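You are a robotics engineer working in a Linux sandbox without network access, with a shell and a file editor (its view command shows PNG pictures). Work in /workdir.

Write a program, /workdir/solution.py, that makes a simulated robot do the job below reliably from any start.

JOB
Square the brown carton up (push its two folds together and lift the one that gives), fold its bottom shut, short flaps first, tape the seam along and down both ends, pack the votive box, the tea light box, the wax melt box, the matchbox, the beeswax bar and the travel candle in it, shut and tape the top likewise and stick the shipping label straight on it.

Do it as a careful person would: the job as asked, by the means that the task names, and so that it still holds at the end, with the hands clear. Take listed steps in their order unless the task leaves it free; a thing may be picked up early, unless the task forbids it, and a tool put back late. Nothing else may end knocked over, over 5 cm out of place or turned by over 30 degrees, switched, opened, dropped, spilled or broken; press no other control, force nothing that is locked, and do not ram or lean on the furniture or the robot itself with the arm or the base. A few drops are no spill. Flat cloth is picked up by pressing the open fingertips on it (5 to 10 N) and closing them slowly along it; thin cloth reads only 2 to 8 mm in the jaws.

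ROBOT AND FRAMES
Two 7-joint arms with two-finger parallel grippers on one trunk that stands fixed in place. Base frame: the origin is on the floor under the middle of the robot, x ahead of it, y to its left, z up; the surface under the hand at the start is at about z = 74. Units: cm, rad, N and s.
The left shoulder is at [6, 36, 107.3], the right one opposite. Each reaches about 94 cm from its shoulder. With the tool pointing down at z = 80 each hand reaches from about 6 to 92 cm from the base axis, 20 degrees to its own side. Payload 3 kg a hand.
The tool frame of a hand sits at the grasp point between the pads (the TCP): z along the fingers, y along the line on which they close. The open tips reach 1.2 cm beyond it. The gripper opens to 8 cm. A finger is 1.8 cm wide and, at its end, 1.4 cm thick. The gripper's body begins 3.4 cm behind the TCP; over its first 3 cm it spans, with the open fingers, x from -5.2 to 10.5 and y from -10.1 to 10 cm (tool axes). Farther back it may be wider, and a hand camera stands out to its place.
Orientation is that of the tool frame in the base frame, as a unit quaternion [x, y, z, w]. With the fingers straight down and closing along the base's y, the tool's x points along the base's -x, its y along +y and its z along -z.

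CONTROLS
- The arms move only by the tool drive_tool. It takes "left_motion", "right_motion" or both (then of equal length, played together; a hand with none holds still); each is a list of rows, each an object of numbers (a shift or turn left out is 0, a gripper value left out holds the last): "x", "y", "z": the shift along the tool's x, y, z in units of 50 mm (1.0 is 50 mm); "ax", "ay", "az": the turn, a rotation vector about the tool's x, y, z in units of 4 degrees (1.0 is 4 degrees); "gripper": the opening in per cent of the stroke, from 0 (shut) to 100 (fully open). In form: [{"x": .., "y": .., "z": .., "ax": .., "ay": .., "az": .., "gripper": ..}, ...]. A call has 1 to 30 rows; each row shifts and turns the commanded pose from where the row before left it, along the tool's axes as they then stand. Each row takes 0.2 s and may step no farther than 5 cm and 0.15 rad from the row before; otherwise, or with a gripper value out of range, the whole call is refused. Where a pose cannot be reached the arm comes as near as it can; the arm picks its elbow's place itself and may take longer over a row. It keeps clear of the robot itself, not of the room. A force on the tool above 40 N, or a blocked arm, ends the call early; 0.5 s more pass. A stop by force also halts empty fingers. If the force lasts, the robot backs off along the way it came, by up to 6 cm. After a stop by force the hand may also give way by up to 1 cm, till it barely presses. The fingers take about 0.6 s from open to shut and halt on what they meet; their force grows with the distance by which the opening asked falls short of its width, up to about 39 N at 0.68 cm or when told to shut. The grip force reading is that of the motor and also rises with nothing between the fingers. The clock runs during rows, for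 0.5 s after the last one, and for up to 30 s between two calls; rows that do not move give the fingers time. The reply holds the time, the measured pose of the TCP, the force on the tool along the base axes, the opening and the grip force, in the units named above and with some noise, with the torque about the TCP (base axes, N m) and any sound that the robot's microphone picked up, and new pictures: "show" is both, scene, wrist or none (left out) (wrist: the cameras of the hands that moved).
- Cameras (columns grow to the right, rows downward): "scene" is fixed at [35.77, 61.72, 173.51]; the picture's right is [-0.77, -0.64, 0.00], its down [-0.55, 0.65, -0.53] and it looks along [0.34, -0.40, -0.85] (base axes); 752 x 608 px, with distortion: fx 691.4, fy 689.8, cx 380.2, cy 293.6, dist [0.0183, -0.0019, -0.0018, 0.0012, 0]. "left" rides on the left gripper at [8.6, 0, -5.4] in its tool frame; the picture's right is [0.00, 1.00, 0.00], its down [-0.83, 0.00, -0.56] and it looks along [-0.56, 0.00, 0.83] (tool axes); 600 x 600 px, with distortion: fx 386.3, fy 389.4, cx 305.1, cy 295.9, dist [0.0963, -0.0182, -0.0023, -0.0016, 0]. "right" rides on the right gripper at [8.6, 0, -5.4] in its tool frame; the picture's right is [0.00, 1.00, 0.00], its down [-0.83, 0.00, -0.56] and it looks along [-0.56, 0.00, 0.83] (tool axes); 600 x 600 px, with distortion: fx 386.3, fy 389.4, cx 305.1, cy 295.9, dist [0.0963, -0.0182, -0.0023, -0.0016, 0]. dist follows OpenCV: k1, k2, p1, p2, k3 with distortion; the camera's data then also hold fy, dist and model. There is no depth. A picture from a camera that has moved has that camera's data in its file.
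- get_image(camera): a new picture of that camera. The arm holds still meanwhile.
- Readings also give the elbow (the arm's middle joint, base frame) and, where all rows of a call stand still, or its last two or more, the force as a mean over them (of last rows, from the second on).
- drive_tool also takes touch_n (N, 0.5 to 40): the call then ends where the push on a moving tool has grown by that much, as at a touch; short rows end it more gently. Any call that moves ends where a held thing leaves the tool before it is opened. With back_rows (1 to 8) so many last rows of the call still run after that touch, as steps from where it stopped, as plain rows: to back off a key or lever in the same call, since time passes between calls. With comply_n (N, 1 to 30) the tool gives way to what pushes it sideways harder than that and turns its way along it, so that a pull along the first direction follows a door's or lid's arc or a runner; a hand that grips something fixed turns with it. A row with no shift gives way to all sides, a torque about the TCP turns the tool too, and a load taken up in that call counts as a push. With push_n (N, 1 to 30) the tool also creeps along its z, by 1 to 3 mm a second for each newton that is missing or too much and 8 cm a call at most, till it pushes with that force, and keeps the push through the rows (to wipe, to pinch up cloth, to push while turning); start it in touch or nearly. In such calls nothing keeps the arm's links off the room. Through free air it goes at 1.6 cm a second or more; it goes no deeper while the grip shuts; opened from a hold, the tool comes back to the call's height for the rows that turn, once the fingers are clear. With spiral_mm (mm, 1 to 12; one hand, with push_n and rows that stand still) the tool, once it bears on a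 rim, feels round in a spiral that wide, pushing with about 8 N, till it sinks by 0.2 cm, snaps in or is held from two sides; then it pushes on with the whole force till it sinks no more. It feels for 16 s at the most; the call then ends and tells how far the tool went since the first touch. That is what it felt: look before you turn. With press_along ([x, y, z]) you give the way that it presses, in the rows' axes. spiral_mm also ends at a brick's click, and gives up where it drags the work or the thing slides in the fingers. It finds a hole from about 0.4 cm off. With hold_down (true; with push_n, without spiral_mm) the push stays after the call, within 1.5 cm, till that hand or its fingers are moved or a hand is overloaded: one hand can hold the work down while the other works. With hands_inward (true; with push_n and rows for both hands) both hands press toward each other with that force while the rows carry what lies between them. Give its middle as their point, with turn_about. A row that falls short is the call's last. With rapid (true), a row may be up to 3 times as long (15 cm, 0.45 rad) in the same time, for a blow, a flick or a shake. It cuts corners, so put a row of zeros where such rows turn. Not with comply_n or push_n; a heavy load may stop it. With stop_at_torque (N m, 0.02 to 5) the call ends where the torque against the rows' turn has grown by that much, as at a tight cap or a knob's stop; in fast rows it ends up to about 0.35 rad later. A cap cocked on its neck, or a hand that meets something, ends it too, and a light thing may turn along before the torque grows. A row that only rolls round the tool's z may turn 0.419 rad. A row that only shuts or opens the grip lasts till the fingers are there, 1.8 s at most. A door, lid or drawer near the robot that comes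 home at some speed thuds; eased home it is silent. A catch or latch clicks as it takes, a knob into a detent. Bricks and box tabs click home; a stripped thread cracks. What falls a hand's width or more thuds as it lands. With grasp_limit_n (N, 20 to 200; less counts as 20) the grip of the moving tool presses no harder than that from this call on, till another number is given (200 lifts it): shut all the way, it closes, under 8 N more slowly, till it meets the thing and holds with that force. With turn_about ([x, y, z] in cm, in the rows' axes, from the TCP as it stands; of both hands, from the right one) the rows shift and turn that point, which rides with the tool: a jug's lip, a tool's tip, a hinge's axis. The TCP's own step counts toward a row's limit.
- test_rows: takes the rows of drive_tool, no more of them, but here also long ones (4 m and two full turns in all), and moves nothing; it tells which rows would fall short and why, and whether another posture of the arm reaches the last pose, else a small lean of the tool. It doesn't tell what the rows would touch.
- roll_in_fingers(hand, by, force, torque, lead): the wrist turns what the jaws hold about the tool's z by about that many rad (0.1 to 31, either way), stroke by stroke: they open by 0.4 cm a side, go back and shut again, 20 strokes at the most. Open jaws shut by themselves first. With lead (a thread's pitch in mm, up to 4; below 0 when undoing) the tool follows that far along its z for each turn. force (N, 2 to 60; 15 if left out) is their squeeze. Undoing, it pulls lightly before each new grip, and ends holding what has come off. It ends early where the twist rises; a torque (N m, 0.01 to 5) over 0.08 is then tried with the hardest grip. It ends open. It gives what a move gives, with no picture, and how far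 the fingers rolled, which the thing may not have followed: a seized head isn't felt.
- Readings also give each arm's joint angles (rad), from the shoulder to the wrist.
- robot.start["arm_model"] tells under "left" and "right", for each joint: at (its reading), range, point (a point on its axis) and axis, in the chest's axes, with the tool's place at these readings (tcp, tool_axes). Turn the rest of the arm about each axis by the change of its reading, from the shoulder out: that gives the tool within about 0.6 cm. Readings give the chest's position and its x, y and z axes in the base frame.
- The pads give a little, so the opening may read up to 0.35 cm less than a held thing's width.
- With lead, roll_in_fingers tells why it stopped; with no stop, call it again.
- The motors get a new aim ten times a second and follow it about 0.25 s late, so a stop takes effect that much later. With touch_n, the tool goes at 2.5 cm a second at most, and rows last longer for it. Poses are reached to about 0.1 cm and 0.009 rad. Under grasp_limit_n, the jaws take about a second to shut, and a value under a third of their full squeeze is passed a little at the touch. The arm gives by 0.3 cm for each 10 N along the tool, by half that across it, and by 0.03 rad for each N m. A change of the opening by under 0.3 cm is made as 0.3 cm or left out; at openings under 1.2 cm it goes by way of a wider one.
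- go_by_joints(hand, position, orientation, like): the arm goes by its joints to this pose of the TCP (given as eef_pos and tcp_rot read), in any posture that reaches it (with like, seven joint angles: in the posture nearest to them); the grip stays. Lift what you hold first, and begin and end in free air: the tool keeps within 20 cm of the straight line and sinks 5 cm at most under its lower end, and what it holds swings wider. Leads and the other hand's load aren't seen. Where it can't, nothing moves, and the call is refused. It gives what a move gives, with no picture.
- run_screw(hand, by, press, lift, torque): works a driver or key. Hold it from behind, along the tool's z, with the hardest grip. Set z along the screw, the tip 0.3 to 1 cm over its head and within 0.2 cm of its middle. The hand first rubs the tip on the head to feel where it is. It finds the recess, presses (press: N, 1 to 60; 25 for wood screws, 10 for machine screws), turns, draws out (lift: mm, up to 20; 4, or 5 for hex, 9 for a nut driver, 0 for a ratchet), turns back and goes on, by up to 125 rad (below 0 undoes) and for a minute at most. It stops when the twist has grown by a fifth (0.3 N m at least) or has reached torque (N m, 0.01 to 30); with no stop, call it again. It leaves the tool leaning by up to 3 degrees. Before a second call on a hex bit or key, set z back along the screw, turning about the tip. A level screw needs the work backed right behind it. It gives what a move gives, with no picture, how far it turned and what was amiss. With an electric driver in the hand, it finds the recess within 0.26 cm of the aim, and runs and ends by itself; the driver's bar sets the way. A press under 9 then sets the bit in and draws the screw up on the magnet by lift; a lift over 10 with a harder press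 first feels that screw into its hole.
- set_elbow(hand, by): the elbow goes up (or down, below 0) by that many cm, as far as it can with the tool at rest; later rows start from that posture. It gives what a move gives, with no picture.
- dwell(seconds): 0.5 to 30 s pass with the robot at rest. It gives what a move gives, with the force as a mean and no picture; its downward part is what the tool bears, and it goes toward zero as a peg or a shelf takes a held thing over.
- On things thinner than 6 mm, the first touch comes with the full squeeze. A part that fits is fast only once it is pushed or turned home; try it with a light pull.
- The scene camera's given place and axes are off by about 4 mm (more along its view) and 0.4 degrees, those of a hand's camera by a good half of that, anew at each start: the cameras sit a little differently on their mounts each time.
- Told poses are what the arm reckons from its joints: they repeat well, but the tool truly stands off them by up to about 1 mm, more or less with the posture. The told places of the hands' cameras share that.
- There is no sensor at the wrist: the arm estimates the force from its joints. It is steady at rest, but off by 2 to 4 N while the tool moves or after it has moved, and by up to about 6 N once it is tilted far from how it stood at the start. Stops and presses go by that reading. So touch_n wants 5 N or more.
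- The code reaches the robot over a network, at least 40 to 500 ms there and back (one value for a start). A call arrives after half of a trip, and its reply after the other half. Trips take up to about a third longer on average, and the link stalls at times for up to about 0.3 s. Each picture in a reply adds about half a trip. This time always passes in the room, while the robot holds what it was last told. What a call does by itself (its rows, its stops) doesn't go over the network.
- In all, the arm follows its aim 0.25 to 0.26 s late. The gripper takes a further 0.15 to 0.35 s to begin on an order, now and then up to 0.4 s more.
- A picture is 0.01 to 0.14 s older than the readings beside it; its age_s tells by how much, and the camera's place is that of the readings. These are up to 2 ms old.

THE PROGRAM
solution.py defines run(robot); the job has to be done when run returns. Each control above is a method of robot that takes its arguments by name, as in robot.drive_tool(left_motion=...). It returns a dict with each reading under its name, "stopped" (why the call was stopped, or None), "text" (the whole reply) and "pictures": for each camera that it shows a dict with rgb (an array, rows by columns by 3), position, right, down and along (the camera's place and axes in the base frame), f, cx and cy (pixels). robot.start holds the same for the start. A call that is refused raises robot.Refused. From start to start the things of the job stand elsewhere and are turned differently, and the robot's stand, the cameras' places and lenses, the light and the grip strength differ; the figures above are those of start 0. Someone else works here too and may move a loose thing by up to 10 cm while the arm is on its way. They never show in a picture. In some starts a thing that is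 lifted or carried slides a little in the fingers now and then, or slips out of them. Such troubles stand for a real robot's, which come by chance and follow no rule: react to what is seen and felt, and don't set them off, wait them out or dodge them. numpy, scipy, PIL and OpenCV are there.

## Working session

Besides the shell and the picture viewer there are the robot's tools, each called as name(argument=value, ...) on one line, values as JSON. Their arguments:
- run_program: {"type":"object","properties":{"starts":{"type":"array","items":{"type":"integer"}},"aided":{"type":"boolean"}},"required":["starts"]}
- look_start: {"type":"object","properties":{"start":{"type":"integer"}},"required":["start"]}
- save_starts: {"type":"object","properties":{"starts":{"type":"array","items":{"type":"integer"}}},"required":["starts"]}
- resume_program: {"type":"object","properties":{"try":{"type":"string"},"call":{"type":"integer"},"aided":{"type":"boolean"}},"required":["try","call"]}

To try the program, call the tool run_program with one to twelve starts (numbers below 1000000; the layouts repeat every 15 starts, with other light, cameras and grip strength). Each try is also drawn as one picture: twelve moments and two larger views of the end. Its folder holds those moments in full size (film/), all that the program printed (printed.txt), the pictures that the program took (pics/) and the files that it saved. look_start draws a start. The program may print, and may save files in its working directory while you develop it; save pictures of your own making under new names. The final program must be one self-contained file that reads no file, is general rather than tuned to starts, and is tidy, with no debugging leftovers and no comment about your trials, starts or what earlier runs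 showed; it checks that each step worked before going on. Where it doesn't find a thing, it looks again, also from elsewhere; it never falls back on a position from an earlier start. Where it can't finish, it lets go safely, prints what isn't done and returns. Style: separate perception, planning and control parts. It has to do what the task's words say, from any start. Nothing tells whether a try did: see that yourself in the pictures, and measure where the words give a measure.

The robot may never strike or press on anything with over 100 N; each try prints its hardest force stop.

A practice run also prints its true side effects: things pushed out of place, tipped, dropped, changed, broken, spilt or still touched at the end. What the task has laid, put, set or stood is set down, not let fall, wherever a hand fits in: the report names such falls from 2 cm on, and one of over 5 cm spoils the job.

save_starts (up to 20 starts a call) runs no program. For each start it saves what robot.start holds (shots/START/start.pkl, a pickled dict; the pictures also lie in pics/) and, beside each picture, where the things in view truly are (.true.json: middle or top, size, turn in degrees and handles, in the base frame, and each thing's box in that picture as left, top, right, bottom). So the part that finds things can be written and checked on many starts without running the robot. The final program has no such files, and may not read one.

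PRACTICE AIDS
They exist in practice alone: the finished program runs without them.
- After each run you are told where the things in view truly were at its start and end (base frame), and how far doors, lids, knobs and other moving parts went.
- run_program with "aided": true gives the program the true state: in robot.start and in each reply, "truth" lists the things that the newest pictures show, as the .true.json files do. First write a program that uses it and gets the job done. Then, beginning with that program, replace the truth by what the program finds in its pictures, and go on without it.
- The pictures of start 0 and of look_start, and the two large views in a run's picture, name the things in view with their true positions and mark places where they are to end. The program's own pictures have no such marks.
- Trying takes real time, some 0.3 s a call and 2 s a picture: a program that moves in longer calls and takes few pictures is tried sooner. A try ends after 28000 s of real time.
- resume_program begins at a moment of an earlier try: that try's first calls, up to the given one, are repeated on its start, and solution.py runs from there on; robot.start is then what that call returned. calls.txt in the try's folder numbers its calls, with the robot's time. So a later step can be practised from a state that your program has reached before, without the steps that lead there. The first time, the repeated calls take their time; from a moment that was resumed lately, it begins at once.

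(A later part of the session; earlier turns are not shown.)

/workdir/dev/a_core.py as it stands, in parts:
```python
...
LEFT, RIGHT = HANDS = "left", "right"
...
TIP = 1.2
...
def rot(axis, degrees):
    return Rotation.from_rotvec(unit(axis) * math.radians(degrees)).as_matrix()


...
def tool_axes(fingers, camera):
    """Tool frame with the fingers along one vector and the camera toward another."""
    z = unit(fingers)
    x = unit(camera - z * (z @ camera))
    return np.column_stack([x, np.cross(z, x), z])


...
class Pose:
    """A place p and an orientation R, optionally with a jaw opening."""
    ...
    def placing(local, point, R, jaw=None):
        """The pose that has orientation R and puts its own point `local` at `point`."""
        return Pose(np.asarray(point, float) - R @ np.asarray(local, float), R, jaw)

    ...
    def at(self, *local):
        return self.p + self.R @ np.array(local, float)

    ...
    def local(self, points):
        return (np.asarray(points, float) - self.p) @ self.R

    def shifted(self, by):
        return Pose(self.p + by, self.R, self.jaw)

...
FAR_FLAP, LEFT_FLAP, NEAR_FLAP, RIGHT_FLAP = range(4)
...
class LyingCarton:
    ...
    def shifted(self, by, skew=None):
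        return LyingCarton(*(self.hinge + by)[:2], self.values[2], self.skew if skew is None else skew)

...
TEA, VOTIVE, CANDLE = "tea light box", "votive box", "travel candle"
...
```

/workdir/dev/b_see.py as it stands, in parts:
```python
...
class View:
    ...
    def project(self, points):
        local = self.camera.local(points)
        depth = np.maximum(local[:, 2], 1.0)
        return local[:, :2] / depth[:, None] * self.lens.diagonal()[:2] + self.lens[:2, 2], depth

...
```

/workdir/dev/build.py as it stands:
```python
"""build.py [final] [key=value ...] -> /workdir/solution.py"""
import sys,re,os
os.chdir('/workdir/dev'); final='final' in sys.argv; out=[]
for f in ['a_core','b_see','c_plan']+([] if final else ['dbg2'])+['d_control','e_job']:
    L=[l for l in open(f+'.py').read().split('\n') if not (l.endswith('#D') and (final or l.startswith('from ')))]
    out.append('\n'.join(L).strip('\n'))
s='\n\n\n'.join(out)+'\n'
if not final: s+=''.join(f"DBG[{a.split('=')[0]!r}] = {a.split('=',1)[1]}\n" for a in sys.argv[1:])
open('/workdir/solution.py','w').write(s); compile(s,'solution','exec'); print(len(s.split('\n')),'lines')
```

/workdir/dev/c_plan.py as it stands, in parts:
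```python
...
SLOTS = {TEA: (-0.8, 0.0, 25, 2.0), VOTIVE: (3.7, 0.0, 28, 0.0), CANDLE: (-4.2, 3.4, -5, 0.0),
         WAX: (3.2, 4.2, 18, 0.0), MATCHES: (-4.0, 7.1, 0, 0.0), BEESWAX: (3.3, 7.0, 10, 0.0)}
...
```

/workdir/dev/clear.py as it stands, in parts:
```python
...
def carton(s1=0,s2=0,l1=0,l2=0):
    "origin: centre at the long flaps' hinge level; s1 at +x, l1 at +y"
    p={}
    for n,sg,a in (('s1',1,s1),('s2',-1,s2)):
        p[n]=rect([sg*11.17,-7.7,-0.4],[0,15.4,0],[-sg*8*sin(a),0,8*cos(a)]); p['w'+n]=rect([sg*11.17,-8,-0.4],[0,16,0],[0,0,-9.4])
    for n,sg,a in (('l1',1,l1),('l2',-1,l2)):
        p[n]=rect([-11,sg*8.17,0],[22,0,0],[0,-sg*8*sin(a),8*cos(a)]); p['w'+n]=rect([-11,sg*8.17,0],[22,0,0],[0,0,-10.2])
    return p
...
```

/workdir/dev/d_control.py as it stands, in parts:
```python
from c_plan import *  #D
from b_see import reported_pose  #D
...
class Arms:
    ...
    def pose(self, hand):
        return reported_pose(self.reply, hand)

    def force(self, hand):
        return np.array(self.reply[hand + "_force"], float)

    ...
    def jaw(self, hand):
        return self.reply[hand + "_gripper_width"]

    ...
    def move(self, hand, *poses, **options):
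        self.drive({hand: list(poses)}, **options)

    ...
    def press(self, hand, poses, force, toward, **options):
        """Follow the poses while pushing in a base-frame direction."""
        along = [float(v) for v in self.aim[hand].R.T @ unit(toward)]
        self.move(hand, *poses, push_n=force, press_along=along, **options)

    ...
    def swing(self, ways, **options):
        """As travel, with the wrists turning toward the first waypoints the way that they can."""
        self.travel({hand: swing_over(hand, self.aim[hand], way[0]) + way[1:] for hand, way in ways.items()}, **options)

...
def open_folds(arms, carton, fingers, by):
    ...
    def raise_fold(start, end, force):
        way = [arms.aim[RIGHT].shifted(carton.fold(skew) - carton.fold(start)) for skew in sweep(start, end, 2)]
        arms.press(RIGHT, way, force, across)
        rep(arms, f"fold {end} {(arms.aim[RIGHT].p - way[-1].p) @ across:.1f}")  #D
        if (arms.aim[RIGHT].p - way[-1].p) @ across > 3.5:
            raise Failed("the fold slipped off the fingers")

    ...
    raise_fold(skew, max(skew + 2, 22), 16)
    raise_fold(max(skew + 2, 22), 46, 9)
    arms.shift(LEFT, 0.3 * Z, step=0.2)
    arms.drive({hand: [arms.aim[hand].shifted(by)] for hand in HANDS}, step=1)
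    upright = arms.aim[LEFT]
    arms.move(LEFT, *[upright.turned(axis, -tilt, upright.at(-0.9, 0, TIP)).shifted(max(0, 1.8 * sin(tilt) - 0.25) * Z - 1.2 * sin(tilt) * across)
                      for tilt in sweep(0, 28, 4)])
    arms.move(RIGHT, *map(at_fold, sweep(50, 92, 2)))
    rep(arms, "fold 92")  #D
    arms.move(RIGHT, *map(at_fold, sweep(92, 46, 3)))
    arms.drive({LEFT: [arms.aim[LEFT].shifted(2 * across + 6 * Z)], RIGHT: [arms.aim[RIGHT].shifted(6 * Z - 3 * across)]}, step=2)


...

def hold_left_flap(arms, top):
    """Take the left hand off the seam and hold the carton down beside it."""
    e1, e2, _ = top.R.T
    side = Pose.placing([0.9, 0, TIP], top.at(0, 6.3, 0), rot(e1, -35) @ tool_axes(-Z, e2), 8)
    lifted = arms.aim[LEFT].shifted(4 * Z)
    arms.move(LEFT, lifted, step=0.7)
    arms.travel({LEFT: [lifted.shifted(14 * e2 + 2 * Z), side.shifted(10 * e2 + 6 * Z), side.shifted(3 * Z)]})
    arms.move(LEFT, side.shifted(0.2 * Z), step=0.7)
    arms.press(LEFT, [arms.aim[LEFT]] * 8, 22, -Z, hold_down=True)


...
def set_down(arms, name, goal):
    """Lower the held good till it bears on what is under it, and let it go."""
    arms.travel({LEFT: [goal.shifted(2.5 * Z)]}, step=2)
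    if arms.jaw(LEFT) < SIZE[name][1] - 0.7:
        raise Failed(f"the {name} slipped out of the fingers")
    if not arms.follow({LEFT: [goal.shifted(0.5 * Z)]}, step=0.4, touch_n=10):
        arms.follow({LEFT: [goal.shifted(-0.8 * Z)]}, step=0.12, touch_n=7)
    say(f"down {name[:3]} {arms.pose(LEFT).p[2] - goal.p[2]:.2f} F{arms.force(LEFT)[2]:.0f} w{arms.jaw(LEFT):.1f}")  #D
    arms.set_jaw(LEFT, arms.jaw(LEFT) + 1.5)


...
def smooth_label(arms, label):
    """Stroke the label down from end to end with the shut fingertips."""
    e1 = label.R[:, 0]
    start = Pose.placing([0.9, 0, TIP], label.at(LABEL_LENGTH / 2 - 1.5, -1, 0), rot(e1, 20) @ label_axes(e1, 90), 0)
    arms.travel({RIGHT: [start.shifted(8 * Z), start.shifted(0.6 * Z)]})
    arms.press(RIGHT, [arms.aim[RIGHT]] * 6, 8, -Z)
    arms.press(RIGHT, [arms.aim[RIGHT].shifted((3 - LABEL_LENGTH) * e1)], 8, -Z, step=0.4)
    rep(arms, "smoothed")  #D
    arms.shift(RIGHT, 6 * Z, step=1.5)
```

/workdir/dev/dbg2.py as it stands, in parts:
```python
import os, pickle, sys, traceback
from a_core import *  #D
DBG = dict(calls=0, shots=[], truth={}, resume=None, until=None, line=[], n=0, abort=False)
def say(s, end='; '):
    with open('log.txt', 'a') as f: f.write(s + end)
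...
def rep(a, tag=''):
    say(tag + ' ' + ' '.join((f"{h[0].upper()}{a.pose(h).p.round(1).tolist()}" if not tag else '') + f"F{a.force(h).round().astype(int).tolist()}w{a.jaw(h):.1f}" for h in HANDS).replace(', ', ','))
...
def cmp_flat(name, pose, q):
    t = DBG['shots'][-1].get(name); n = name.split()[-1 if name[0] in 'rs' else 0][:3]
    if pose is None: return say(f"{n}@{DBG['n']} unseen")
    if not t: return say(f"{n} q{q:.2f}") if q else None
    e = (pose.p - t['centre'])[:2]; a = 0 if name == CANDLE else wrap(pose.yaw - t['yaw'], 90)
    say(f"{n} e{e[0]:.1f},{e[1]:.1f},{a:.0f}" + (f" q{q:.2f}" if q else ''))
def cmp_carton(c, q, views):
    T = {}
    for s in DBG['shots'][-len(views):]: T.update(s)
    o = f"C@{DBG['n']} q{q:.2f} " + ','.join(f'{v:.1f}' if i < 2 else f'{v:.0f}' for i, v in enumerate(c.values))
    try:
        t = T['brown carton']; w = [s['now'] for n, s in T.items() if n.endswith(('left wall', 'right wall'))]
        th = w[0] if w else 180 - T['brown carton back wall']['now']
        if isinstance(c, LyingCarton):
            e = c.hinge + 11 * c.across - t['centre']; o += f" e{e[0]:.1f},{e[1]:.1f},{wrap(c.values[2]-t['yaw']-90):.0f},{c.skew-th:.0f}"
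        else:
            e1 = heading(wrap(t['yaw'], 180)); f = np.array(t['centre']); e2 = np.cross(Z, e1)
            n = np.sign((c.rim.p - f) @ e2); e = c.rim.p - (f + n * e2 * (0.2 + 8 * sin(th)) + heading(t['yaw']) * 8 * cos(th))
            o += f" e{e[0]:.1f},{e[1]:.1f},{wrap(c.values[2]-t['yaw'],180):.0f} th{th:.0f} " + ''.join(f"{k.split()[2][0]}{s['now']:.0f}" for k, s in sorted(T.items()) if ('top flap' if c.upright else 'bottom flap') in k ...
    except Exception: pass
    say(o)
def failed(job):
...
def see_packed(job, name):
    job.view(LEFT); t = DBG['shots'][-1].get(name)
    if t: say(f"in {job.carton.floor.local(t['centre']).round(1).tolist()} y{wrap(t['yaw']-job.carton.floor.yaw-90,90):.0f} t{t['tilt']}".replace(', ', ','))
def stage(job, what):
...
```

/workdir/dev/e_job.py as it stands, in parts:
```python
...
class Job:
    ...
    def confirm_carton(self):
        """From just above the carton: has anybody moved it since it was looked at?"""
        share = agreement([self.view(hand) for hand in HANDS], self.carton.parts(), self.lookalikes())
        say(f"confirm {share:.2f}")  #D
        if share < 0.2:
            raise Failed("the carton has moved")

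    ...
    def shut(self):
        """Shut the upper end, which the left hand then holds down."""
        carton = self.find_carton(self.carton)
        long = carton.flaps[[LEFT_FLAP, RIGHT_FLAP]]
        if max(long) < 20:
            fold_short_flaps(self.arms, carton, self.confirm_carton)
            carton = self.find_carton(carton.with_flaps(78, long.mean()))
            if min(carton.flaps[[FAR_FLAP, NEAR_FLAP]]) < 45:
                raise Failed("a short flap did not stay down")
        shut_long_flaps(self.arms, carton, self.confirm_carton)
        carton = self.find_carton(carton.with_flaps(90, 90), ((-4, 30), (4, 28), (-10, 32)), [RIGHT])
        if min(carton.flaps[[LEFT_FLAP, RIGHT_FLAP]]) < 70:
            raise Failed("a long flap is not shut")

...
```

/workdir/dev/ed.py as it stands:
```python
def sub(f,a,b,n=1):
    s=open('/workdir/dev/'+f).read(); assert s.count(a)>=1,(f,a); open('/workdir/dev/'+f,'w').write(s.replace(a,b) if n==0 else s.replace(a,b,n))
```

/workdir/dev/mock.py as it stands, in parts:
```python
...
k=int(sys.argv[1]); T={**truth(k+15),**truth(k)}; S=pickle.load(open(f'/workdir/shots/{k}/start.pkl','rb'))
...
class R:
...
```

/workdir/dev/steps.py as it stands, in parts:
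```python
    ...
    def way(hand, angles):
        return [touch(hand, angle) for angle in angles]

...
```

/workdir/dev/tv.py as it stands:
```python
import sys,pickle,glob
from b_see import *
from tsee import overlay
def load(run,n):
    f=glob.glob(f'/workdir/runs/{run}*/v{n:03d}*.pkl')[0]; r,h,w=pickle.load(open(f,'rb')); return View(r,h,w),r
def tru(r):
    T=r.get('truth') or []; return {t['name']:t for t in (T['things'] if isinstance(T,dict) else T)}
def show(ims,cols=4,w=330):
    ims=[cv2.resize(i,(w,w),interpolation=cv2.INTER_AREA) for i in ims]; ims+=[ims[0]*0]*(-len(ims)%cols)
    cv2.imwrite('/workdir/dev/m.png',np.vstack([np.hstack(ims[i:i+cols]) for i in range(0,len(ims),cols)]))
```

```bash
cd /workdir; ls runs/065_start0/ runs/065_start0/film | tr '\n' ' '; python - <<'E'
import cv2
im=cv2.imread('/workdir/runs/065_start0/film.png'); print(im.shape)
H=im.shape[0]; cv2.imwrite('/workdir/dev/m.png',im[int(H*0.58):])
E
```

```text
runs/065_start0/: calls.txt film film.png log.txt pics printed.txt solution.py state333.pkl state425.pkl v337l.pkl v339r.pkl v341l.pkl v342r.pkl v350l.pkl v354r.pkl v356l.pkl v357r.pkl v375r.pkl v377r.pkl v379r.pkl v421l.pkl v425r.pkl v427l.pkl v429r.pkl v437r.pkl v441r.pkl v447r.pkl v466r.pkl what333.pkl what425.pkl  runs/065_start0/film: 00_629s.png 01_663s.png 02_663s.png 03_698s.png 04_741s.png 05_741s.png 06_782s.png 07_782s.png 08_824s.png 09_868s.png 10_868s.png 11_907s.png (1000, 1280, 3)
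```

View /workdir/dev/m.png

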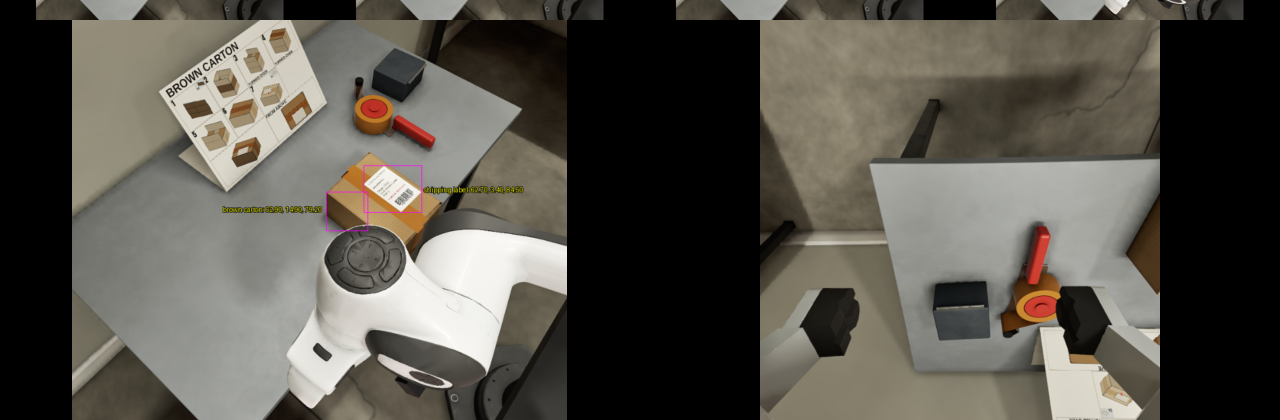

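```bash
cd /workdir/dev; python - <<'E'
from tv import *
ims=[]
for n in (421,425,466):
    v,r=load('065_start0',n); ims.append((v.rgb*130).clip(0,255).astype(np.uint8)[...,::-1])
s=pickle.load(open('../shots/2/start.pkl','rb'))
im=cv2.imread('../runs/065_start0/film/11_907s.png'); print(im.shape)
v,r=load('063_start9',8); h=list(r['pictures'])[0]; ims.append(np.ascontiguousarray(r['pictures'][h]['rgb'][::-1,::-1,::-1]))
show(ims,2,560)
E
```

```text
(400, 640, 3)
```

View /workdir/dev/m.png

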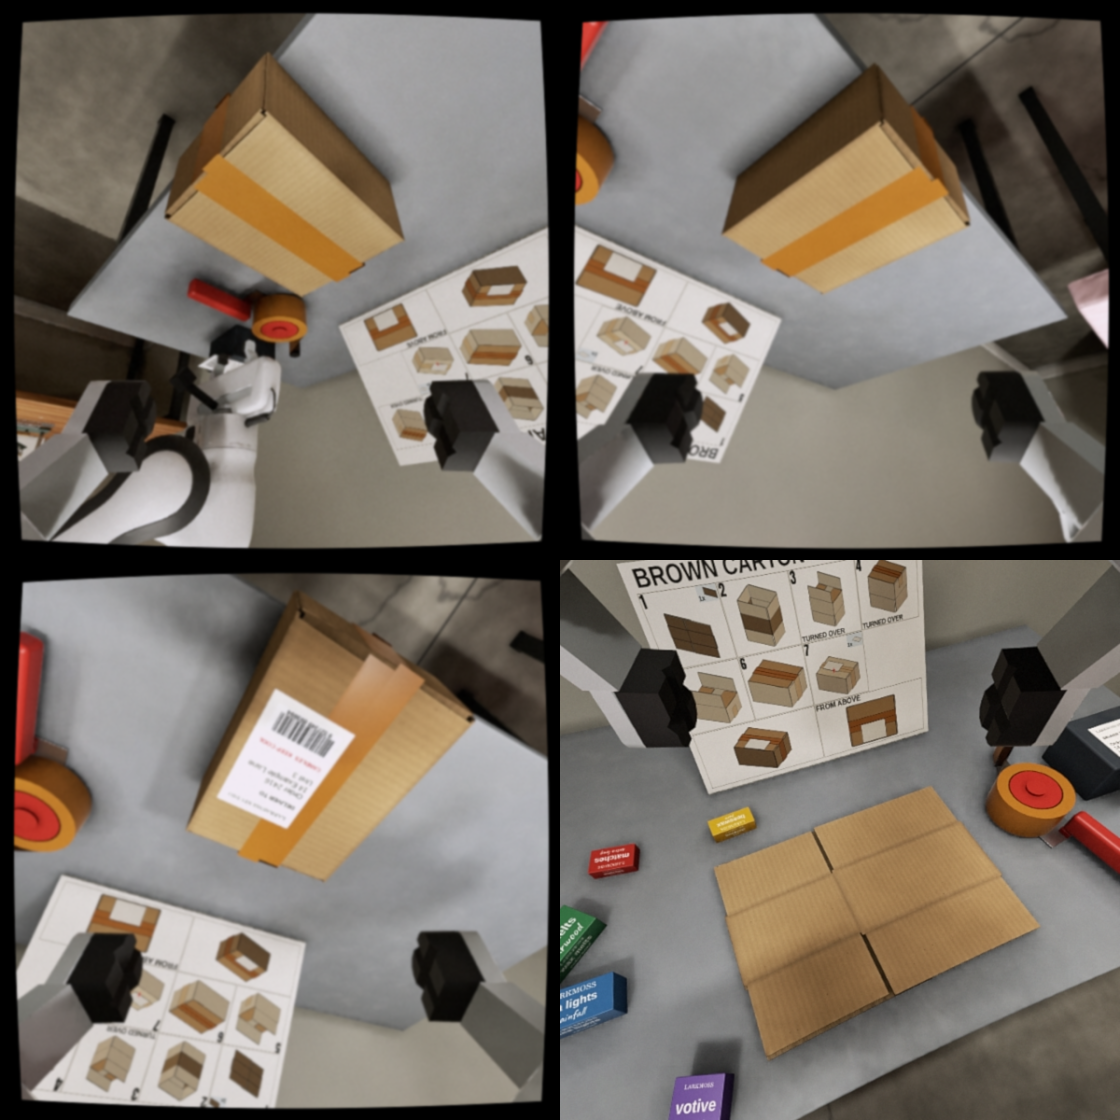

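```bash
cd /workdir/dev; python - <<'E'
from tv import *
ims=[]
def crop(run,n,p,w=55):
    v,r=load(run,n); c=v.project(np.array([p]))[0][0].astype(int); im=np.pad((v.rgb*130).clip(0,255).astype(np.uint8)[...,::-1],((w,w),(w,w),(0,0)))
    return cv2.resize(im[c[1]:c[1]+2*w,c[0]:c[0]+2*w],(330,330),interpolation=cv2.INTER_CUBIC)
for n in (421,425,466): ims.append(crop('065_start0',n,[51.5,7.3,83]))
ims.append(crop('065_start0',466,[74,6.2,84]))
for n in (167,171): ims.append(crop('063_start0',n,[52.5,8.3,90.5],65))
for n in (197,201): ims.append(crop('063_start2',n,[52,9,90.5],65))
show(ims,4,330)
E
```

```text
(no output)
```

View /workdir/dev/m.png

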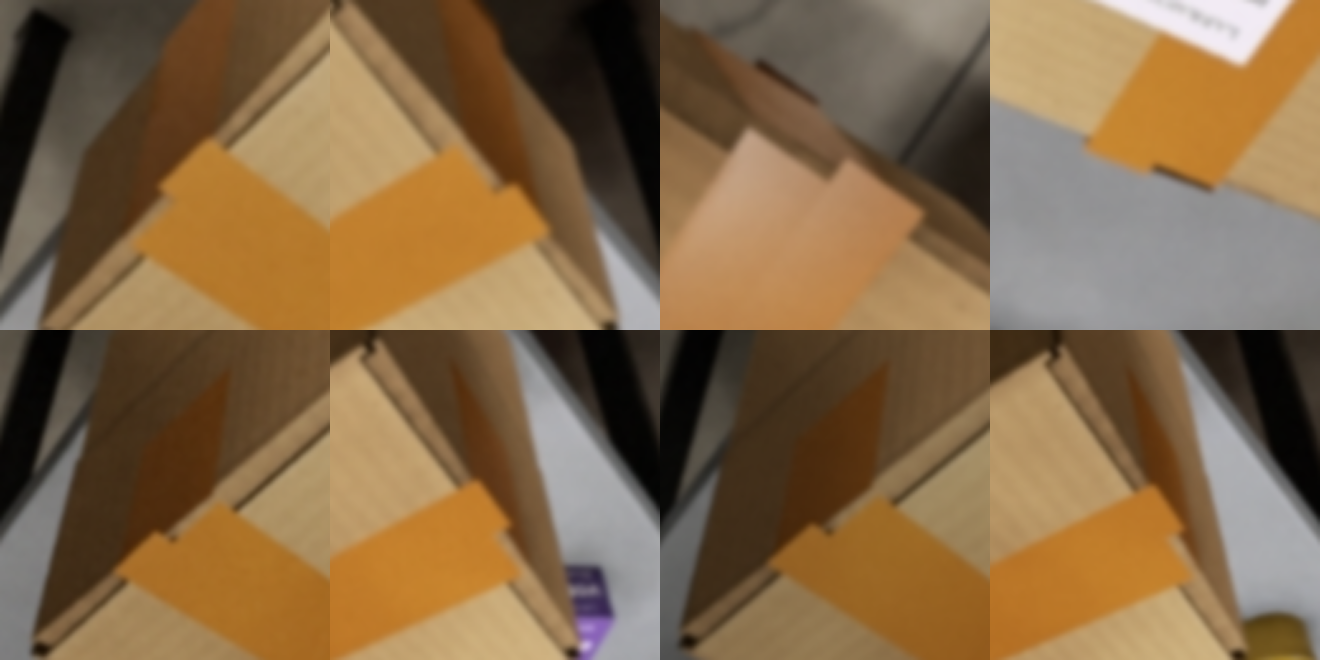

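```bash
cd /workdir/dev; python - <<'E'
from ed import sub
sub('e_job.py','''        long = carton.flaps[[LEFT_FLAP, RIGHT_FLAP]]
        if max(long) < 20:''','''        long = carton.flaps[[LEFT_FLAP, RIGHT_FLAP]]
        if min(long) > 72:
            return hold_seam(self.arms, carton.top)
        if max(long) < 20:''')
sub('d_control.py','''def hold_left_flap(arms, top):''','''def hold_seam(arms, top):
    """Hold down long flaps that already lie shut."""
    e1, e2, _ = top.R.T
    hold = Pose.placing([0, 0, TIP], top.at(-2, 0, 0.2), rot(e2, -29) @ tool_axes(-Z, -e1), 8)
    arms.swing({LEFT: [hold.shifted(15 * Z), hold.shifted(3 * Z)]})
    arms.move(LEFT, hold, step=0.7)
    arms.press(LEFT, [arms.aim[LEFT]] * 8, 25, -Z, hold_down=True)


def hold_left_flap(arms, top):''')
sub('dbg2.py',"""+ ''.join(f"{k.split()[2][0]}{s['now']:.0f}" for k, s in sorted(T.items()) if ('top flap' if c.upright else 'bottom flap') in k)""","")
sub('dbg2.py',"""    except Exception: pass
    say(o)""","""        if np.abs(e[:2]).max() < 0.45 and q > 0.7: o = f"C{DBG['n']} " + (f"{c.values[0]:.0f},{c.values[1]:.0f},{c.values[2]:.0f} s{th:.0f}")
    except Exception: pass
    say(o)""")
sub('dbg2.py',"""    say(f"{n} e{e[0]:.1f},{e[1]:.1f},{a:.0f}" + (f" q{q:.2f}" if q else ''))""","""    if np.abs(e).max() > 0.45 or abs(a) > 3: say(f"{n} e{e[0]:.1f},{e[1]:.1f},{a:.0f}" + (f" q{q:.2f}" if q else ''))""")
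sub('dbg2.py',"""if not t: return say(f"{n} q{q:.2f}") if q else None""","""if not t: return say(f"{n} q{q:.2f}") if 0 < q < 0.7 else None""")
sub('dbg2.py',"""    if t: say(f"in {job""","""    if t and (abs(job.carton.floor.local(t['centre'])[0]) > 0.9 or t['tilt'] > 3 or abs(job.carton.floor.local(t['centre'])[1] - (-3.5 if name == TEA else SLOTS[name][0])) > 0.5): say(f"in {job""")
sub('dbg2.py',"from a_core import *  #D","from c_plan import *  #D")
sub('e_job.py','''        say(f"confirm {share:.2f}")  #D''','''        if share < 0.8: say(f"confirm {share:.2f}")  #D''')
sub('d_control.py','''        rep(arms, f"fold {end} {(arms.aim[RIGHT].p - way[-1].p) @ across:.1f}")  #D
''','')
sub('d_control.py','''    rep(arms, "fold 92")  #D
''','')
sub('d_control.py','''    rep(arms, "smoothed")  #D
''','')
sub('d_control.py','''say(f"down {name[:3]} {arms.pose(LEFT).p[2] - goal.p[2]:.2f} F{arms.force(LEFT)[2]:.0f} w{arms.jaw(LEFT):.1f}")''','''say(f"{name[:3]}{arms.pose(LEFT).p[2] - goal.p[2]:.1f}")''')
E
python build.py; python mock.py 4 | tail -3
```

```text
1867 linesTraceback (most recent call last):
  File "/workdir/dev/mock.py", line 42, in <module>
    r=R(); G['run'](r); print(r.n,'calls',round(r.t),'s')
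           ~~~~~~~~^^^
  File "solution.py", line 1859, in run
    job.persist(step, tries=tries)
    ~~~~~~~~~~~^^^^^^^^^^^^^^^^^^^
  File "solution.py", line 1604, in persist
    return step(*arguments)
  File "solution.py", line 1713, in survey
    self.table_end = find_table_end(self.look(LEFT, *GOODS_LOOKS[0]))
                     ~~~~~~~~~~~~~~^^^^^^^^^^^^^^^^^^^^^^^^^^^^^^^^^^
  File "solution.py", line 424, in find_table_end
    column, row = np.clip(np.round(view.project(points)[0]), 0, np.subtract(view.shape[::-1], 1)).astype(int).T
                                   ^^^^^^^^^^^^
AttributeError: 'types.SimpleNamespace' object has no attribute 'project'
```

run_program(starts=[18,19,20,21,22], aided=true)

```text
start 18: the program ran to its end; ended at 445 s after 255 calls; force stops 0; side effects: none; picture: runs/066_start18/film.png
truly, at the start (base frame, cm): brown carton middle [71.1, 8.8, 74.2], turned -81.0 degrees; votive box middle [60.5, 31.1, 76.1], turned 55.0 degrees; brown carton inside top [66.7, 8.1, 82.3], turned -81.0 degrees; tea light box middle [79.3, 29.5, 75.7], turned -174.0 degrees; wax melt box middle [82.7, 50.9, 75.4], turned -12.0 degrees; matchbox middle [78.5, 40.7, 74.9], turned 83.0 degrees; beeswax bar middle [89.4, 19.3, 75.1], turned -179.0 degrees; travel candle middle [63.3, 45.2, 75.8], turned -115.0 degrees; shipping label middle [72.3, -44.7, 81.5], turned -94.0 degrees; brown carton back bottom flap middle [64.7, -8.4, 75.1], turned to 0.0 degrees (shut 90.0, open 0.0); brown carton right bottom flap middle [65.6, -11.4, 74.5], turned to -0.0 degrees (shut 90.0, open 0.0); brown carton back wall middle [73.7, -7.0, 75.1], turned to 178.0 degrees (shut 90.0, open 0.0); brown carton front bottom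 flap middle [62.1, 7.3, 74.2], turned to 0.0 degrees (shut 90.0, open 0.0); brown carton left bottom flap middle [62.0, 10.4, 74.8], turned to 0.0 degrees (shut 90.0, open 0.0); brown carton left wall middle [70.6, 11.8, 74.8], turned to 2.0 degrees (shut 90.0, open 0.0); brown carton back top flap middle [82.7, -5.5, 75.1], turned to 0.0 degrees (shut 90.0, open 0.0)
truly, at the end (base frame, cm): brown carton middle [64.5, 12.8, 87.1], turned 175.0 degrees; votive box middle [60.5, 31.1, 76.1], turned 55.0 degrees; tea light box middle [79.3, 29.5, 75.7], turned -174.0 degrees; wax melt box middle [82.7, 50.9, 75.4], turned -12.0 degrees; matchbox middle [78.5, 40.7, 74.9], turned 83.0 degrees; beeswax bar middle [71.4, 51.5, 75.1], turned 99.0 degrees; travel candle middle [63.3, 45.2, 75.8], turned -115.0 degrees; shipping label middle [72.3, -44.7, 81.5], turned -94.0 degrees; brown carton front bottom flap middle [64.2, 9.6, 94.7], turned to 53.0 degrees (shut 90.0, open 0.0); brown carton back bottom flap middle [62.7, -0.2, 94.7], turned to 53.0 degrees (shut 90.0, open 0.0); brown carton right bottom flap middle [56.3, 5.3, 91.9], turned to 88.8 degrees (shut 90.0, open 0.0); brown carton left bottom flap middle [70.5, 4.2, 91.9], turned to 88.8 degrees (shut 90.0, open 0.0); brown carton right wall middle [52.3, 5.8, 87.1], turned to 87.9 degrees (shut 90.0, open 0.0); brown carton back wall middle [62.4, -3.4, 87.1], turned to 92.1 degrees (shut 90.0, open 0.0); brown carton left wall middle [74.6, 3.6, 87.1], turned to 87.9 degrees (shut 90.0, open 0.0); brown carton right top flap middle [52.3, 5.8, 78.4], turned to -0.1 degrees (shut 90.0, open 0.0)
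truly, parts that move: brown carton back bottom flap turns from 90 (shut) to 0 (open) degrees: 0 at the start, -3.1 to 90.3 on the way, 53 at the end; brown carton right bottom flap turns from 90 (shut) to 0 (open) degrees: -0 at the start, -0 to 120.1 on the way, 88.8 at the end; brown carton back wall turns from 90 (shut) to 0 (open) degrees: 178 at the start, 45 to 178 on the way, 92.1 at the end; brown carton front bottom flap turns from 90 (shut) to 0 (open) degrees: 0 at the start, -1.5 to 90.3 on the way, 53 at the end; brown carton left bottom flap turns from 90 (shut) to 0 (open) degrees: 0 at the start, 0 to 120.4 on the way, 88.8 at the end; brown carton left wall turns from 90 (shut) to 0 (open) degrees: 2 at the start, 2 to 109.9 on the way, 87.9 at the end; brown carton back top flap turns from 90 (shut) to 0 (open) degrees: 0 at the start, 0 to 0.2 on the way, 0.2 at the end; brown carton left top flap turns from 90 (shut) to 0 (open) degrees: 0 at the start, 0 to 0 on the way, 0 at the end
Trying again: stopped in row 2 (right hand): the held thing left the tool; the commanded pose is now the measured one
Trying again: the tape gun cannot be found
Stopped: the tape gun cannot be found. Not done: shut and tape the bottom; turn the carton over; pack the goods; shut and tape the top; stick the label on.

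start 19: the program ran to its end; ended at 1162 s after 567 calls; force stops 1, the hardest at 40 N; side effects: none; picture: runs/066_start19/film.png
truly, at the start (base frame, cm): brown carton middle [72.3, 7.5, 74.2], turned -97.0 degrees; votive box middle [82.1, 49.9, 76.1], turned 56.0 degrees; brown carton inside top [67.9, 8.1, 82.3], turned -97.0 degrees; tea light box middle [70.1, 39.2, 75.7], turned -96.0 degrees; wax melt box middle [70.7, 26.1, 75.4], turned -119.0 degrees; matchbox middle [92.1, 23.2, 74.9], turned 19.0 degrees; beeswax bar middle [81.2, 24.3, 75.1], turned -156.0 degrees; travel candle middle [61.5, 46.6, 75.8], turned 169.0 degrees; shipping label middle [80.3, -47.3, 81.5], turned -97.0 degrees; brown carton back bottom flap middle [61.2, -7.2, 75.1], turned to 0.0 degrees (shut 90.0, open 0.0); brown carton back wall middle [70.3, -8.4, 75.1], turned to 178.0 degrees (shut 90.0, open 0.0); brown carton back top flap middle [79.4, -9.5, 75.1], turned to 0.0 degrees (shut 90.0, open 0.0); red tape gun middle [74.2, -29.4, 76.9], turned -1.0 degrees; brown carton front bottom flap middle [63.3, 8.7, 74.2], turned to 0.0 degrees (shut 90.0, open 0.0); brown carton left bottom flap middle [64.0, 11.6, 74.8], turned to 0.0 degrees (shut 90.0, open 0.0); brown carton left wall middle [72.7, 10.5, 74.8], turned to 2.0 degrees (shut 90.0, open 0.0)
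truly, at the end (base frame, cm): brown carton middle [61.6, 16.7, 79.2], turned -2.0 degrees; shipping label middle [61.3, 5.2, 84.5], turned -92.0 degrees
truly, parts that move: brown carton back bottom flap turns from 90 (shut) to 0 (open) degrees: 0 at the start, -2.6 to 90.3 on the way, 90 at the end; brown carton back wall turns from 90 (shut) to 0 (open) degrees: 178 at the start, 45 to 178 on the way, 91.7 at the end; brown carton back top flap turns from 90 (shut) to 0 (open) degrees: 0 at the start, -90.2 to 90.3 on the way, 90.1 at the end; brown carton front bottom flap turns from 90 (shut) to 0 (open) degrees: 0 at the start, -1.5 to 90.3 on the way, 90 at the end; brown carton left bottom flap turns from 90 (shut) to 0 (open) degrees: 0 at the start, 0 to 111.4 on the way, 89.7 at the end; brown carton left wall turns from 90 (shut) to 0 (open) degrees: 2 at the start, 2 to 94.6 on the way, 88.3 at the end; brown carton right wall turns from 90 (shut) to 0 (open) degrees: 2 at the start, 2 to 135 on the way, 88.3 at the end; brown carton right bottom flap turns from 90 (shut) to 0 (open) degrees: -0 at the start, -0.1 to 116 on the way, 89.8 at the end
Trying again: stopped in row 16 (left hand): the force on the tool passed its limit at 40 N (the readings are from after the stop); the commanded pose is now the measured one
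Trying again: the travel candle slipped out of the fingers
Trying again: stopped in row 3 (right hand): the held thing left the tool; the commanded pose is now the measured one
The carton is packed, taped and labelled.

start 20: the program ran to its end; ended at 214 s after 112 calls; force stops 3, the hardest at 46 N; side effects: none; picture: runs/066_start20/film.png
truly, at the start (base frame, cm): brown carton middle [73.0, 18.0, 74.2], turned -90.0 degrees; votive box middle [61.6, 35.3, 76.1], turned 82.0 degrees; brown carton inside top [68.5, 18.0, 82.3], turned -90.0 degrees; tea light box middle [67.4, 52.5, 75.7], turned 165.0 degrees; wax melt box middle [83.0, 57.3, 75.4], turned -156.0 degrees; matchbox middle [76.6, 33.6, 74.9], turned -75.0 degrees; beeswax bar middle [91.4, 19.4, 75.1], turned -45.0 degrees; travel candle middle [56.2, 49.1, 75.8], turned -73.0 degrees; brown carton back wall middle [73.0, 2.0, 75.1], turned to 178.0 degrees (shut 90.0, open 0.0); brown carton back bottom flap middle [63.9, 2.0, 75.1], turned to 0.0 degrees (shut 90.0, open 0.0); brown carton right bottom flap middle [64.3, -1.0, 74.5], turned to -0.0 degrees (shut 90.0, open 0.0); brown carton back top flap middle [82.1, 2.0, 75.1], turned to 0.0 degrees (shut 90.0, open 0.0); red tape gun middle [73.9, -19.1, 76.9], turned 10.0 degrees; brown carton front bottom flap middle [63.9, 18.0, 74.2], turned to 0.0 degrees (shut 90.0, open 0.0); brown carton left wall middle [73.0, 21.0, 74.8], turned to 2.0 degrees (shut 90.0, open 0.0); brown carton left bottom flap middle [64.3, 21.0, 74.8], turned to 0.0 degrees (shut 90.0, open 0.0)
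truly, at the end (base frame, cm): brown carton middle [60.7, 9.3, 74.2], turned -89.0 degrees; votive box middle [61.6, 36.1, 76.1], turned 80.0 degrees; brown carton inside top [56.2, 9.2, 82.3], turned -89.0 degrees; tea light box middle [67.4, 52.5, 75.7], turned 165.0 degrees; wax melt box middle [83.0, 57.3, 75.4], turned -156.0 degrees; matchbox middle [76.6, 33.6, 74.9], turned -75.0 degrees; beeswax bar middle [77.4, 44.6, 75.1], turned 60.0 degrees; travel candle middle [56.2, 49.1, 75.8], turned -73.0 degrees; shipping label middle [77.5, -34.0, 81.5], turned -90.0 degrees; brown carton back wall middle [60.9, -2.3, 85.6], turned to 136.5 degrees (shut 90.0, open 0.0); brown carton back bottom flap middle [51.8, -2.5, 85.6], turned to 0.1 degrees (shut 90.0, open 0.0); brown carton back top flap middle [70.1, -2.1, 85.6], turned to 0.2 degrees (shut 90.0, open 0.0); brown carton right wall middle [61.1, -7.7, 79.7], turned to 43.5 degrees (shut 90.0, open 0.0); brown carton left wall middle [60.6, 14.6, 80.0], turned to 43.5 degrees (shut 90.0, open 0.0); brown carton right bottom flap middle [52.3, -7.9, 79.7], turned to 0.0 degrees (shut 90.0, open 0.0); brown carton right top flap middle [69.8, -7.5, 79.7], turned to 0.0 degrees (shut 90.0, open 0.0)
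truly, parts that move: brown carton back wall turns from 90 (shut) to 0 (open) degrees: 178 at the start, 71.1 to 178 on the way, 136.5 at the end; brown carton back bottom flap turns from 90 (shut) to 0 (open) degrees: 0 at the start, 0 to 0.1 on the way, 0.1 at the end; brown carton right bottom flap turns from 90 (shut) to 0 (open) degrees: -0 at the start, -0 to -0 on the way, 0 at the end; brown carton back top flap turns from 90 (shut) to 0 (open) degrees: 0 at the start, 0 to 0.2 on the way, 0.2 at the end; brown carton front bottom flap turns from 90 (shut) to 0 (open) degrees: 0 at the start, 0 to 0.1 on the way, 0.1 at the end; brown carton left wall turns from 90 (shut) to 0 (open) degrees: 2 at the start, 2 to 108.9 on the way, 43.5 at the end; brown carton left bottom flap turns from 90 (shut) to 0 (open) degrees: 0 at the start, 0 to 0 on the way, 0 at the end; brown carton right wall turns from 90 (shut) to 0 (open) degrees: 2 at the start, 2 to 108.9 on the way, 43.5 at the end
Trying again: stopped in row 2 (right hand): the force on the tool passed its limit at 46 N (the readings are from after the stop); the commanded pose is now the measured one
Trying again: stopped in row 4 (left hand): the force on the tool passed its limit at 40 N (the readings are from after the stop); the commanded pose is now the measured one
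Stopped: stopped in row 4 (left hand): the force on the tool passed its limit at 40 N (the readings are from after the stop); the commanded pose is now the measured one. Not done: square the carton up; stand it bottom up; shut and tape the bottom; turn the carton over; pack the goods; shut and tape the top; stick the label on.

start 21: the program ran to its end; ended at 1086 s after 562 calls; force stops 2, the hardest at 40 N; side effects: none; picture: runs/066_start21/film.png
truly, at the start (base frame, cm): brown carton middle [63.2, 25.2, 74.2], turned -86.0 degrees; votive box middle [80.9, 41.4, 76.1], turned 28.0 degrees; brown carton inside top [58.8, 24.9, 82.3], turned -86.0 degrees; tea light box middle [86.2, 70.2, 75.7], turned 38.0 degrees; wax melt box middle [65.0, 47.3, 75.4], turned 169.0 degrees; matchbox middle [90.2, 32.1, 74.9], turned 159.0 degrees; beeswax bar middle [88.4, 47.3, 75.1], turned 69.0 degrees; travel candle middle [60.8, 61.8, 75.8], turned -158.0 degrees; shipping label middle [90.8, -24.8, 81.5], turned -96.0 degrees; red tape gun middle [72.1, -7.9, 76.9], turned 12.0 degrees; brown carton right wall middle [64.4, 6.2, 74.5], turned to 2.0 degrees (shut 90.0, open 0.0); brown carton right top flap middle [73.2, 6.8, 74.5], turned to -0.0 degrees (shut 90.0, open 0.0); brown carton back wall middle [64.2, 9.3, 75.1], turned to 178.0 degrees (shut 90.0, open 0.0); brown carton back top flap middle [73.4, 9.9, 75.1], turned to 0.0 degrees (shut 90.0, open 0.0); brown carton right bottom flap middle [55.7, 5.7, 74.5], turned to -0.0 degrees (shut 90.0, open 0.0); brown carton back bottom flap middle [55.1, 8.7, 75.1], turned to 0.0 degrees (shut 90.0, open 0.0)
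truly, at the end (base frame, cm): brown carton middle [57.4, 18.4, 79.2], turned -5.0 degrees; matchbox middle [56.7, 5.8, 82.3], turned 85.0 degrees; travel candle middle [56.8, 5.7, 79.6], turned 158.0 degrees; shipping label middle [90.8, -24.8, 81.5], turned -96.0 degrees; brown carton front top flap middle [57.2, 15.4, 87.1], turned to 45.9 degrees (shut 90.0, open 0.0); brown carton back top flap middle [56.8, 4.9, 87.1], turned to 46.2 degrees (shut 90.0, open 0.0); brown carton left top flap middle [49.9, 11.0, 84.0], turned to 88.7 degrees (shut 90.0, open 0.0); brown carton right top flap middle [64.1, 9.4, 84.0], turned to 88.7 degrees (shut 90.0, open 0.0); brown carton back wall middle [56.6, 2.0, 79.2], turned to 92.3 degrees (shut 90.0, open 0.0); brown carton left wall middle [45.9, 11.2, 79.2], turned to 87.7 degrees (shut 90.0, open 0.0); brown carton right wall middle [68.1, 9.2, 79.2], turned to 87.7 degrees (shut 90.0, open 0.0); brown carton front bottom flap middle [57.1, 14.3, 74.2], turned to 90.0 degrees (shut 90.0, open 0.0); brown carton back bottom flap middle [56.9, 6.1, 74.2], turned to 90.0 degrees (shut 90.0, open 0.0); red tape gun middle [77.3, -7.2, 76.9], turned 11.0 degrees
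truly, parts that move: brown carton right wall turns from 90 (shut) to 0 (open) degrees: 2 at the start, 2 to 135 on the way, 87.7 at the end; brown carton right top flap turns from 90 (shut) to 0 (open) degrees: -0 at the start, -0 to 128.1 on the way, 88.7 at the end; brown carton back wall turns from 90 (shut) to 0 (open) degrees: 178 at the start, 45 to 178 on the way, 92.3 at the end; brown carton back top flap turns from 90 (shut) to 0 (open) degrees: 0 at the start, -95.6 to 90.3 on the way, 46.2 at the end; brown carton right bottom flap turns from 90 (shut) to 0 (open) degrees: -0 at the start, -0 to 114.8 on the way, 89.8 at the end; brown carton back bottom flap turns from 90 (shut) to 0 (open) degrees: 0 at the start, -5.1 to 90.3 on the way, 90 at the end; brown carton left bottom flap turns from 90 (shut) to 0 (open) degrees: 0 at the start, 0 to 115.3 on the way, 89.7 at the end; brown carton front bottom flap turns from 90 (shut) to 0 (open) degrees: 0 at the start, -1.5 to 90.3 on the way, 90 at the end
Trying again: the votive box slipped out of the fingers
Trying again: the wax melt box slipped out of the fingers
Trying again: things are not where they were near the wax melt box
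Trying again: stopped in row 12 (left hand): the force on the tool passed its limit at 40 N (the readings are from after the stop); the commanded pose is now the measured one
Trying again: the gun has turned in the fingers
Stopped: stopped in row 12 (left hand): the force on the tool passed its limit at 40 N (the readings are from after the stop); the commanded pose is now the measured one. Not done: shut and tape the top; stick the label on.

start 22: the program ran to its end; ended at 625 s after 334 calls; force stops 0; side effects: none; picture: runs/066_start22/film.png
truly, at the start (base frame, cm): brown carton middle [68.2, 5.9, 74.2], turned -83.0 degrees; votive box middle [71.0, 35.7, 76.1], turned -68.0 degrees; brown carton inside top [63.8, 5.4, 82.3], turned -83.0 degrees; tea light box middle [63.8, 48.0, 75.7], turned 78.0 degrees; wax melt box middle [67.8, 24.4, 75.4], turned 171.0 degrees; matchbox middle [57.9, 35.2, 74.9], turned 123.0 degrees; beeswax bar middle [85.5, 29.7, 75.1], turned -145.0 degrees; travel candle middle [86.0, 17.8, 75.8], turned 178.0 degrees; shipping label middle [77.3, -46.3, 81.5], turned -115.0 degrees; brown carton back bottom flap middle [61.0, -11.0, 75.1], turned to 0.0 degrees (shut 90.0, open 0.0); brown carton back wall middle [70.0, -10.0, 75.1], turned to 178.0 degrees (shut 90.0, open 0.0); brown carton front bottom flap middle [59.1, 4.8, 74.2], turned to 0.0 degrees (shut 90.0, open 0.0); brown carton left bottom flap middle [59.2, 7.9, 74.8], turned to 0.0 degrees (shut 90.0, open 0.0); brown carton left wall middle [67.9, 8.9, 74.8], turned to 2.0 degrees (shut 90.0, open 0.0); brown carton back top flap middle [79.1, -8.9, 75.1], turned to 0.0 degrees (shut 90.0, open 0.0); red tape gun middle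 [73.4, -29.6, 76.9], turned 4.0 degrees
truly, at the end (base frame, cm): brown carton middle [62.9, 15.7, 79.2], turned 0.0 degrees; votive box middle [63.7, 11.0, 76.5], turned -180.0 degrees; brown carton inside top [62.9, 7.5, 74.8], turned 0.0 degrees; tea light box middle [64.2, 3.9, 76.1], turned -89.0 degrees; wax melt box middle [74.5, 46.8, 75.4], turned -169.0 degrees; matchbox middle [57.9, 35.2, 74.9], turned 123.0 degrees; beeswax bar middle [85.5, 29.7, 75.1], turned -145.0 degrees; travel candle middle [93.8, 12.5, 75.8], turned 171.0 degrees; shipping label middle [77.3, -46.3, 81.5], turned -115.0 degrees; brown carton front top flap middle [63.0, 19.0, 86.7], turned to -54.1 degrees (shut 90.0, open 0.0)
truly, parts that move: brown carton back bottom flap turns from 90 (shut) to 0 (open) degrees: 0 at the start, -2.5 to 90.3 on the way, 90.1 at the end; brown carton back wall turns from 90 (shut) to 0 (open) degrees: 178 at the start, 45 to 178 on the way, 92.3 at the end; brown carton front bottom flap turns from 90 (shut) to 0 (open) degrees: 0 at the start, -1.5 to 90.3 on the way, 90.1 at the end; brown carton left bottom flap turns from 90 (shut) to 0 (open) degrees: 0 at the start, 0 to 121.9 on the way, 89.9 at the end; brown carton left wall turns from 90 (shut) to 0 (open) degrees: 2 at the start, 2 to 108.9 on the way, 87.7 at the end; brown carton back top flap turns from 90 (shut) to 0 (open) degrees: 0 at the start, -90.7 to 0.9 on the way, -53.7 at the end; brown carton left top flap turns from 90 (shut) to 0 (open) degrees: 0 at the start, 0 to 1.2 on the way, 1.2 at the end; brown carton right bottom flap turns from 90 (shut) to 0 (open) degrees: -0 at the start, -0 to 120.3 on the way, 89.9 at the end
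Trying again: the fingers did not close on the travel candle
Trying again: there is no way to take the travel candle
Trying again: there is no way to take the travel candle
Trying again: there is no way to take the travel candle
Stopped: there is no way to take the travel candle. Not done: pack the goods; shut and tape the top; stick the label on.
```

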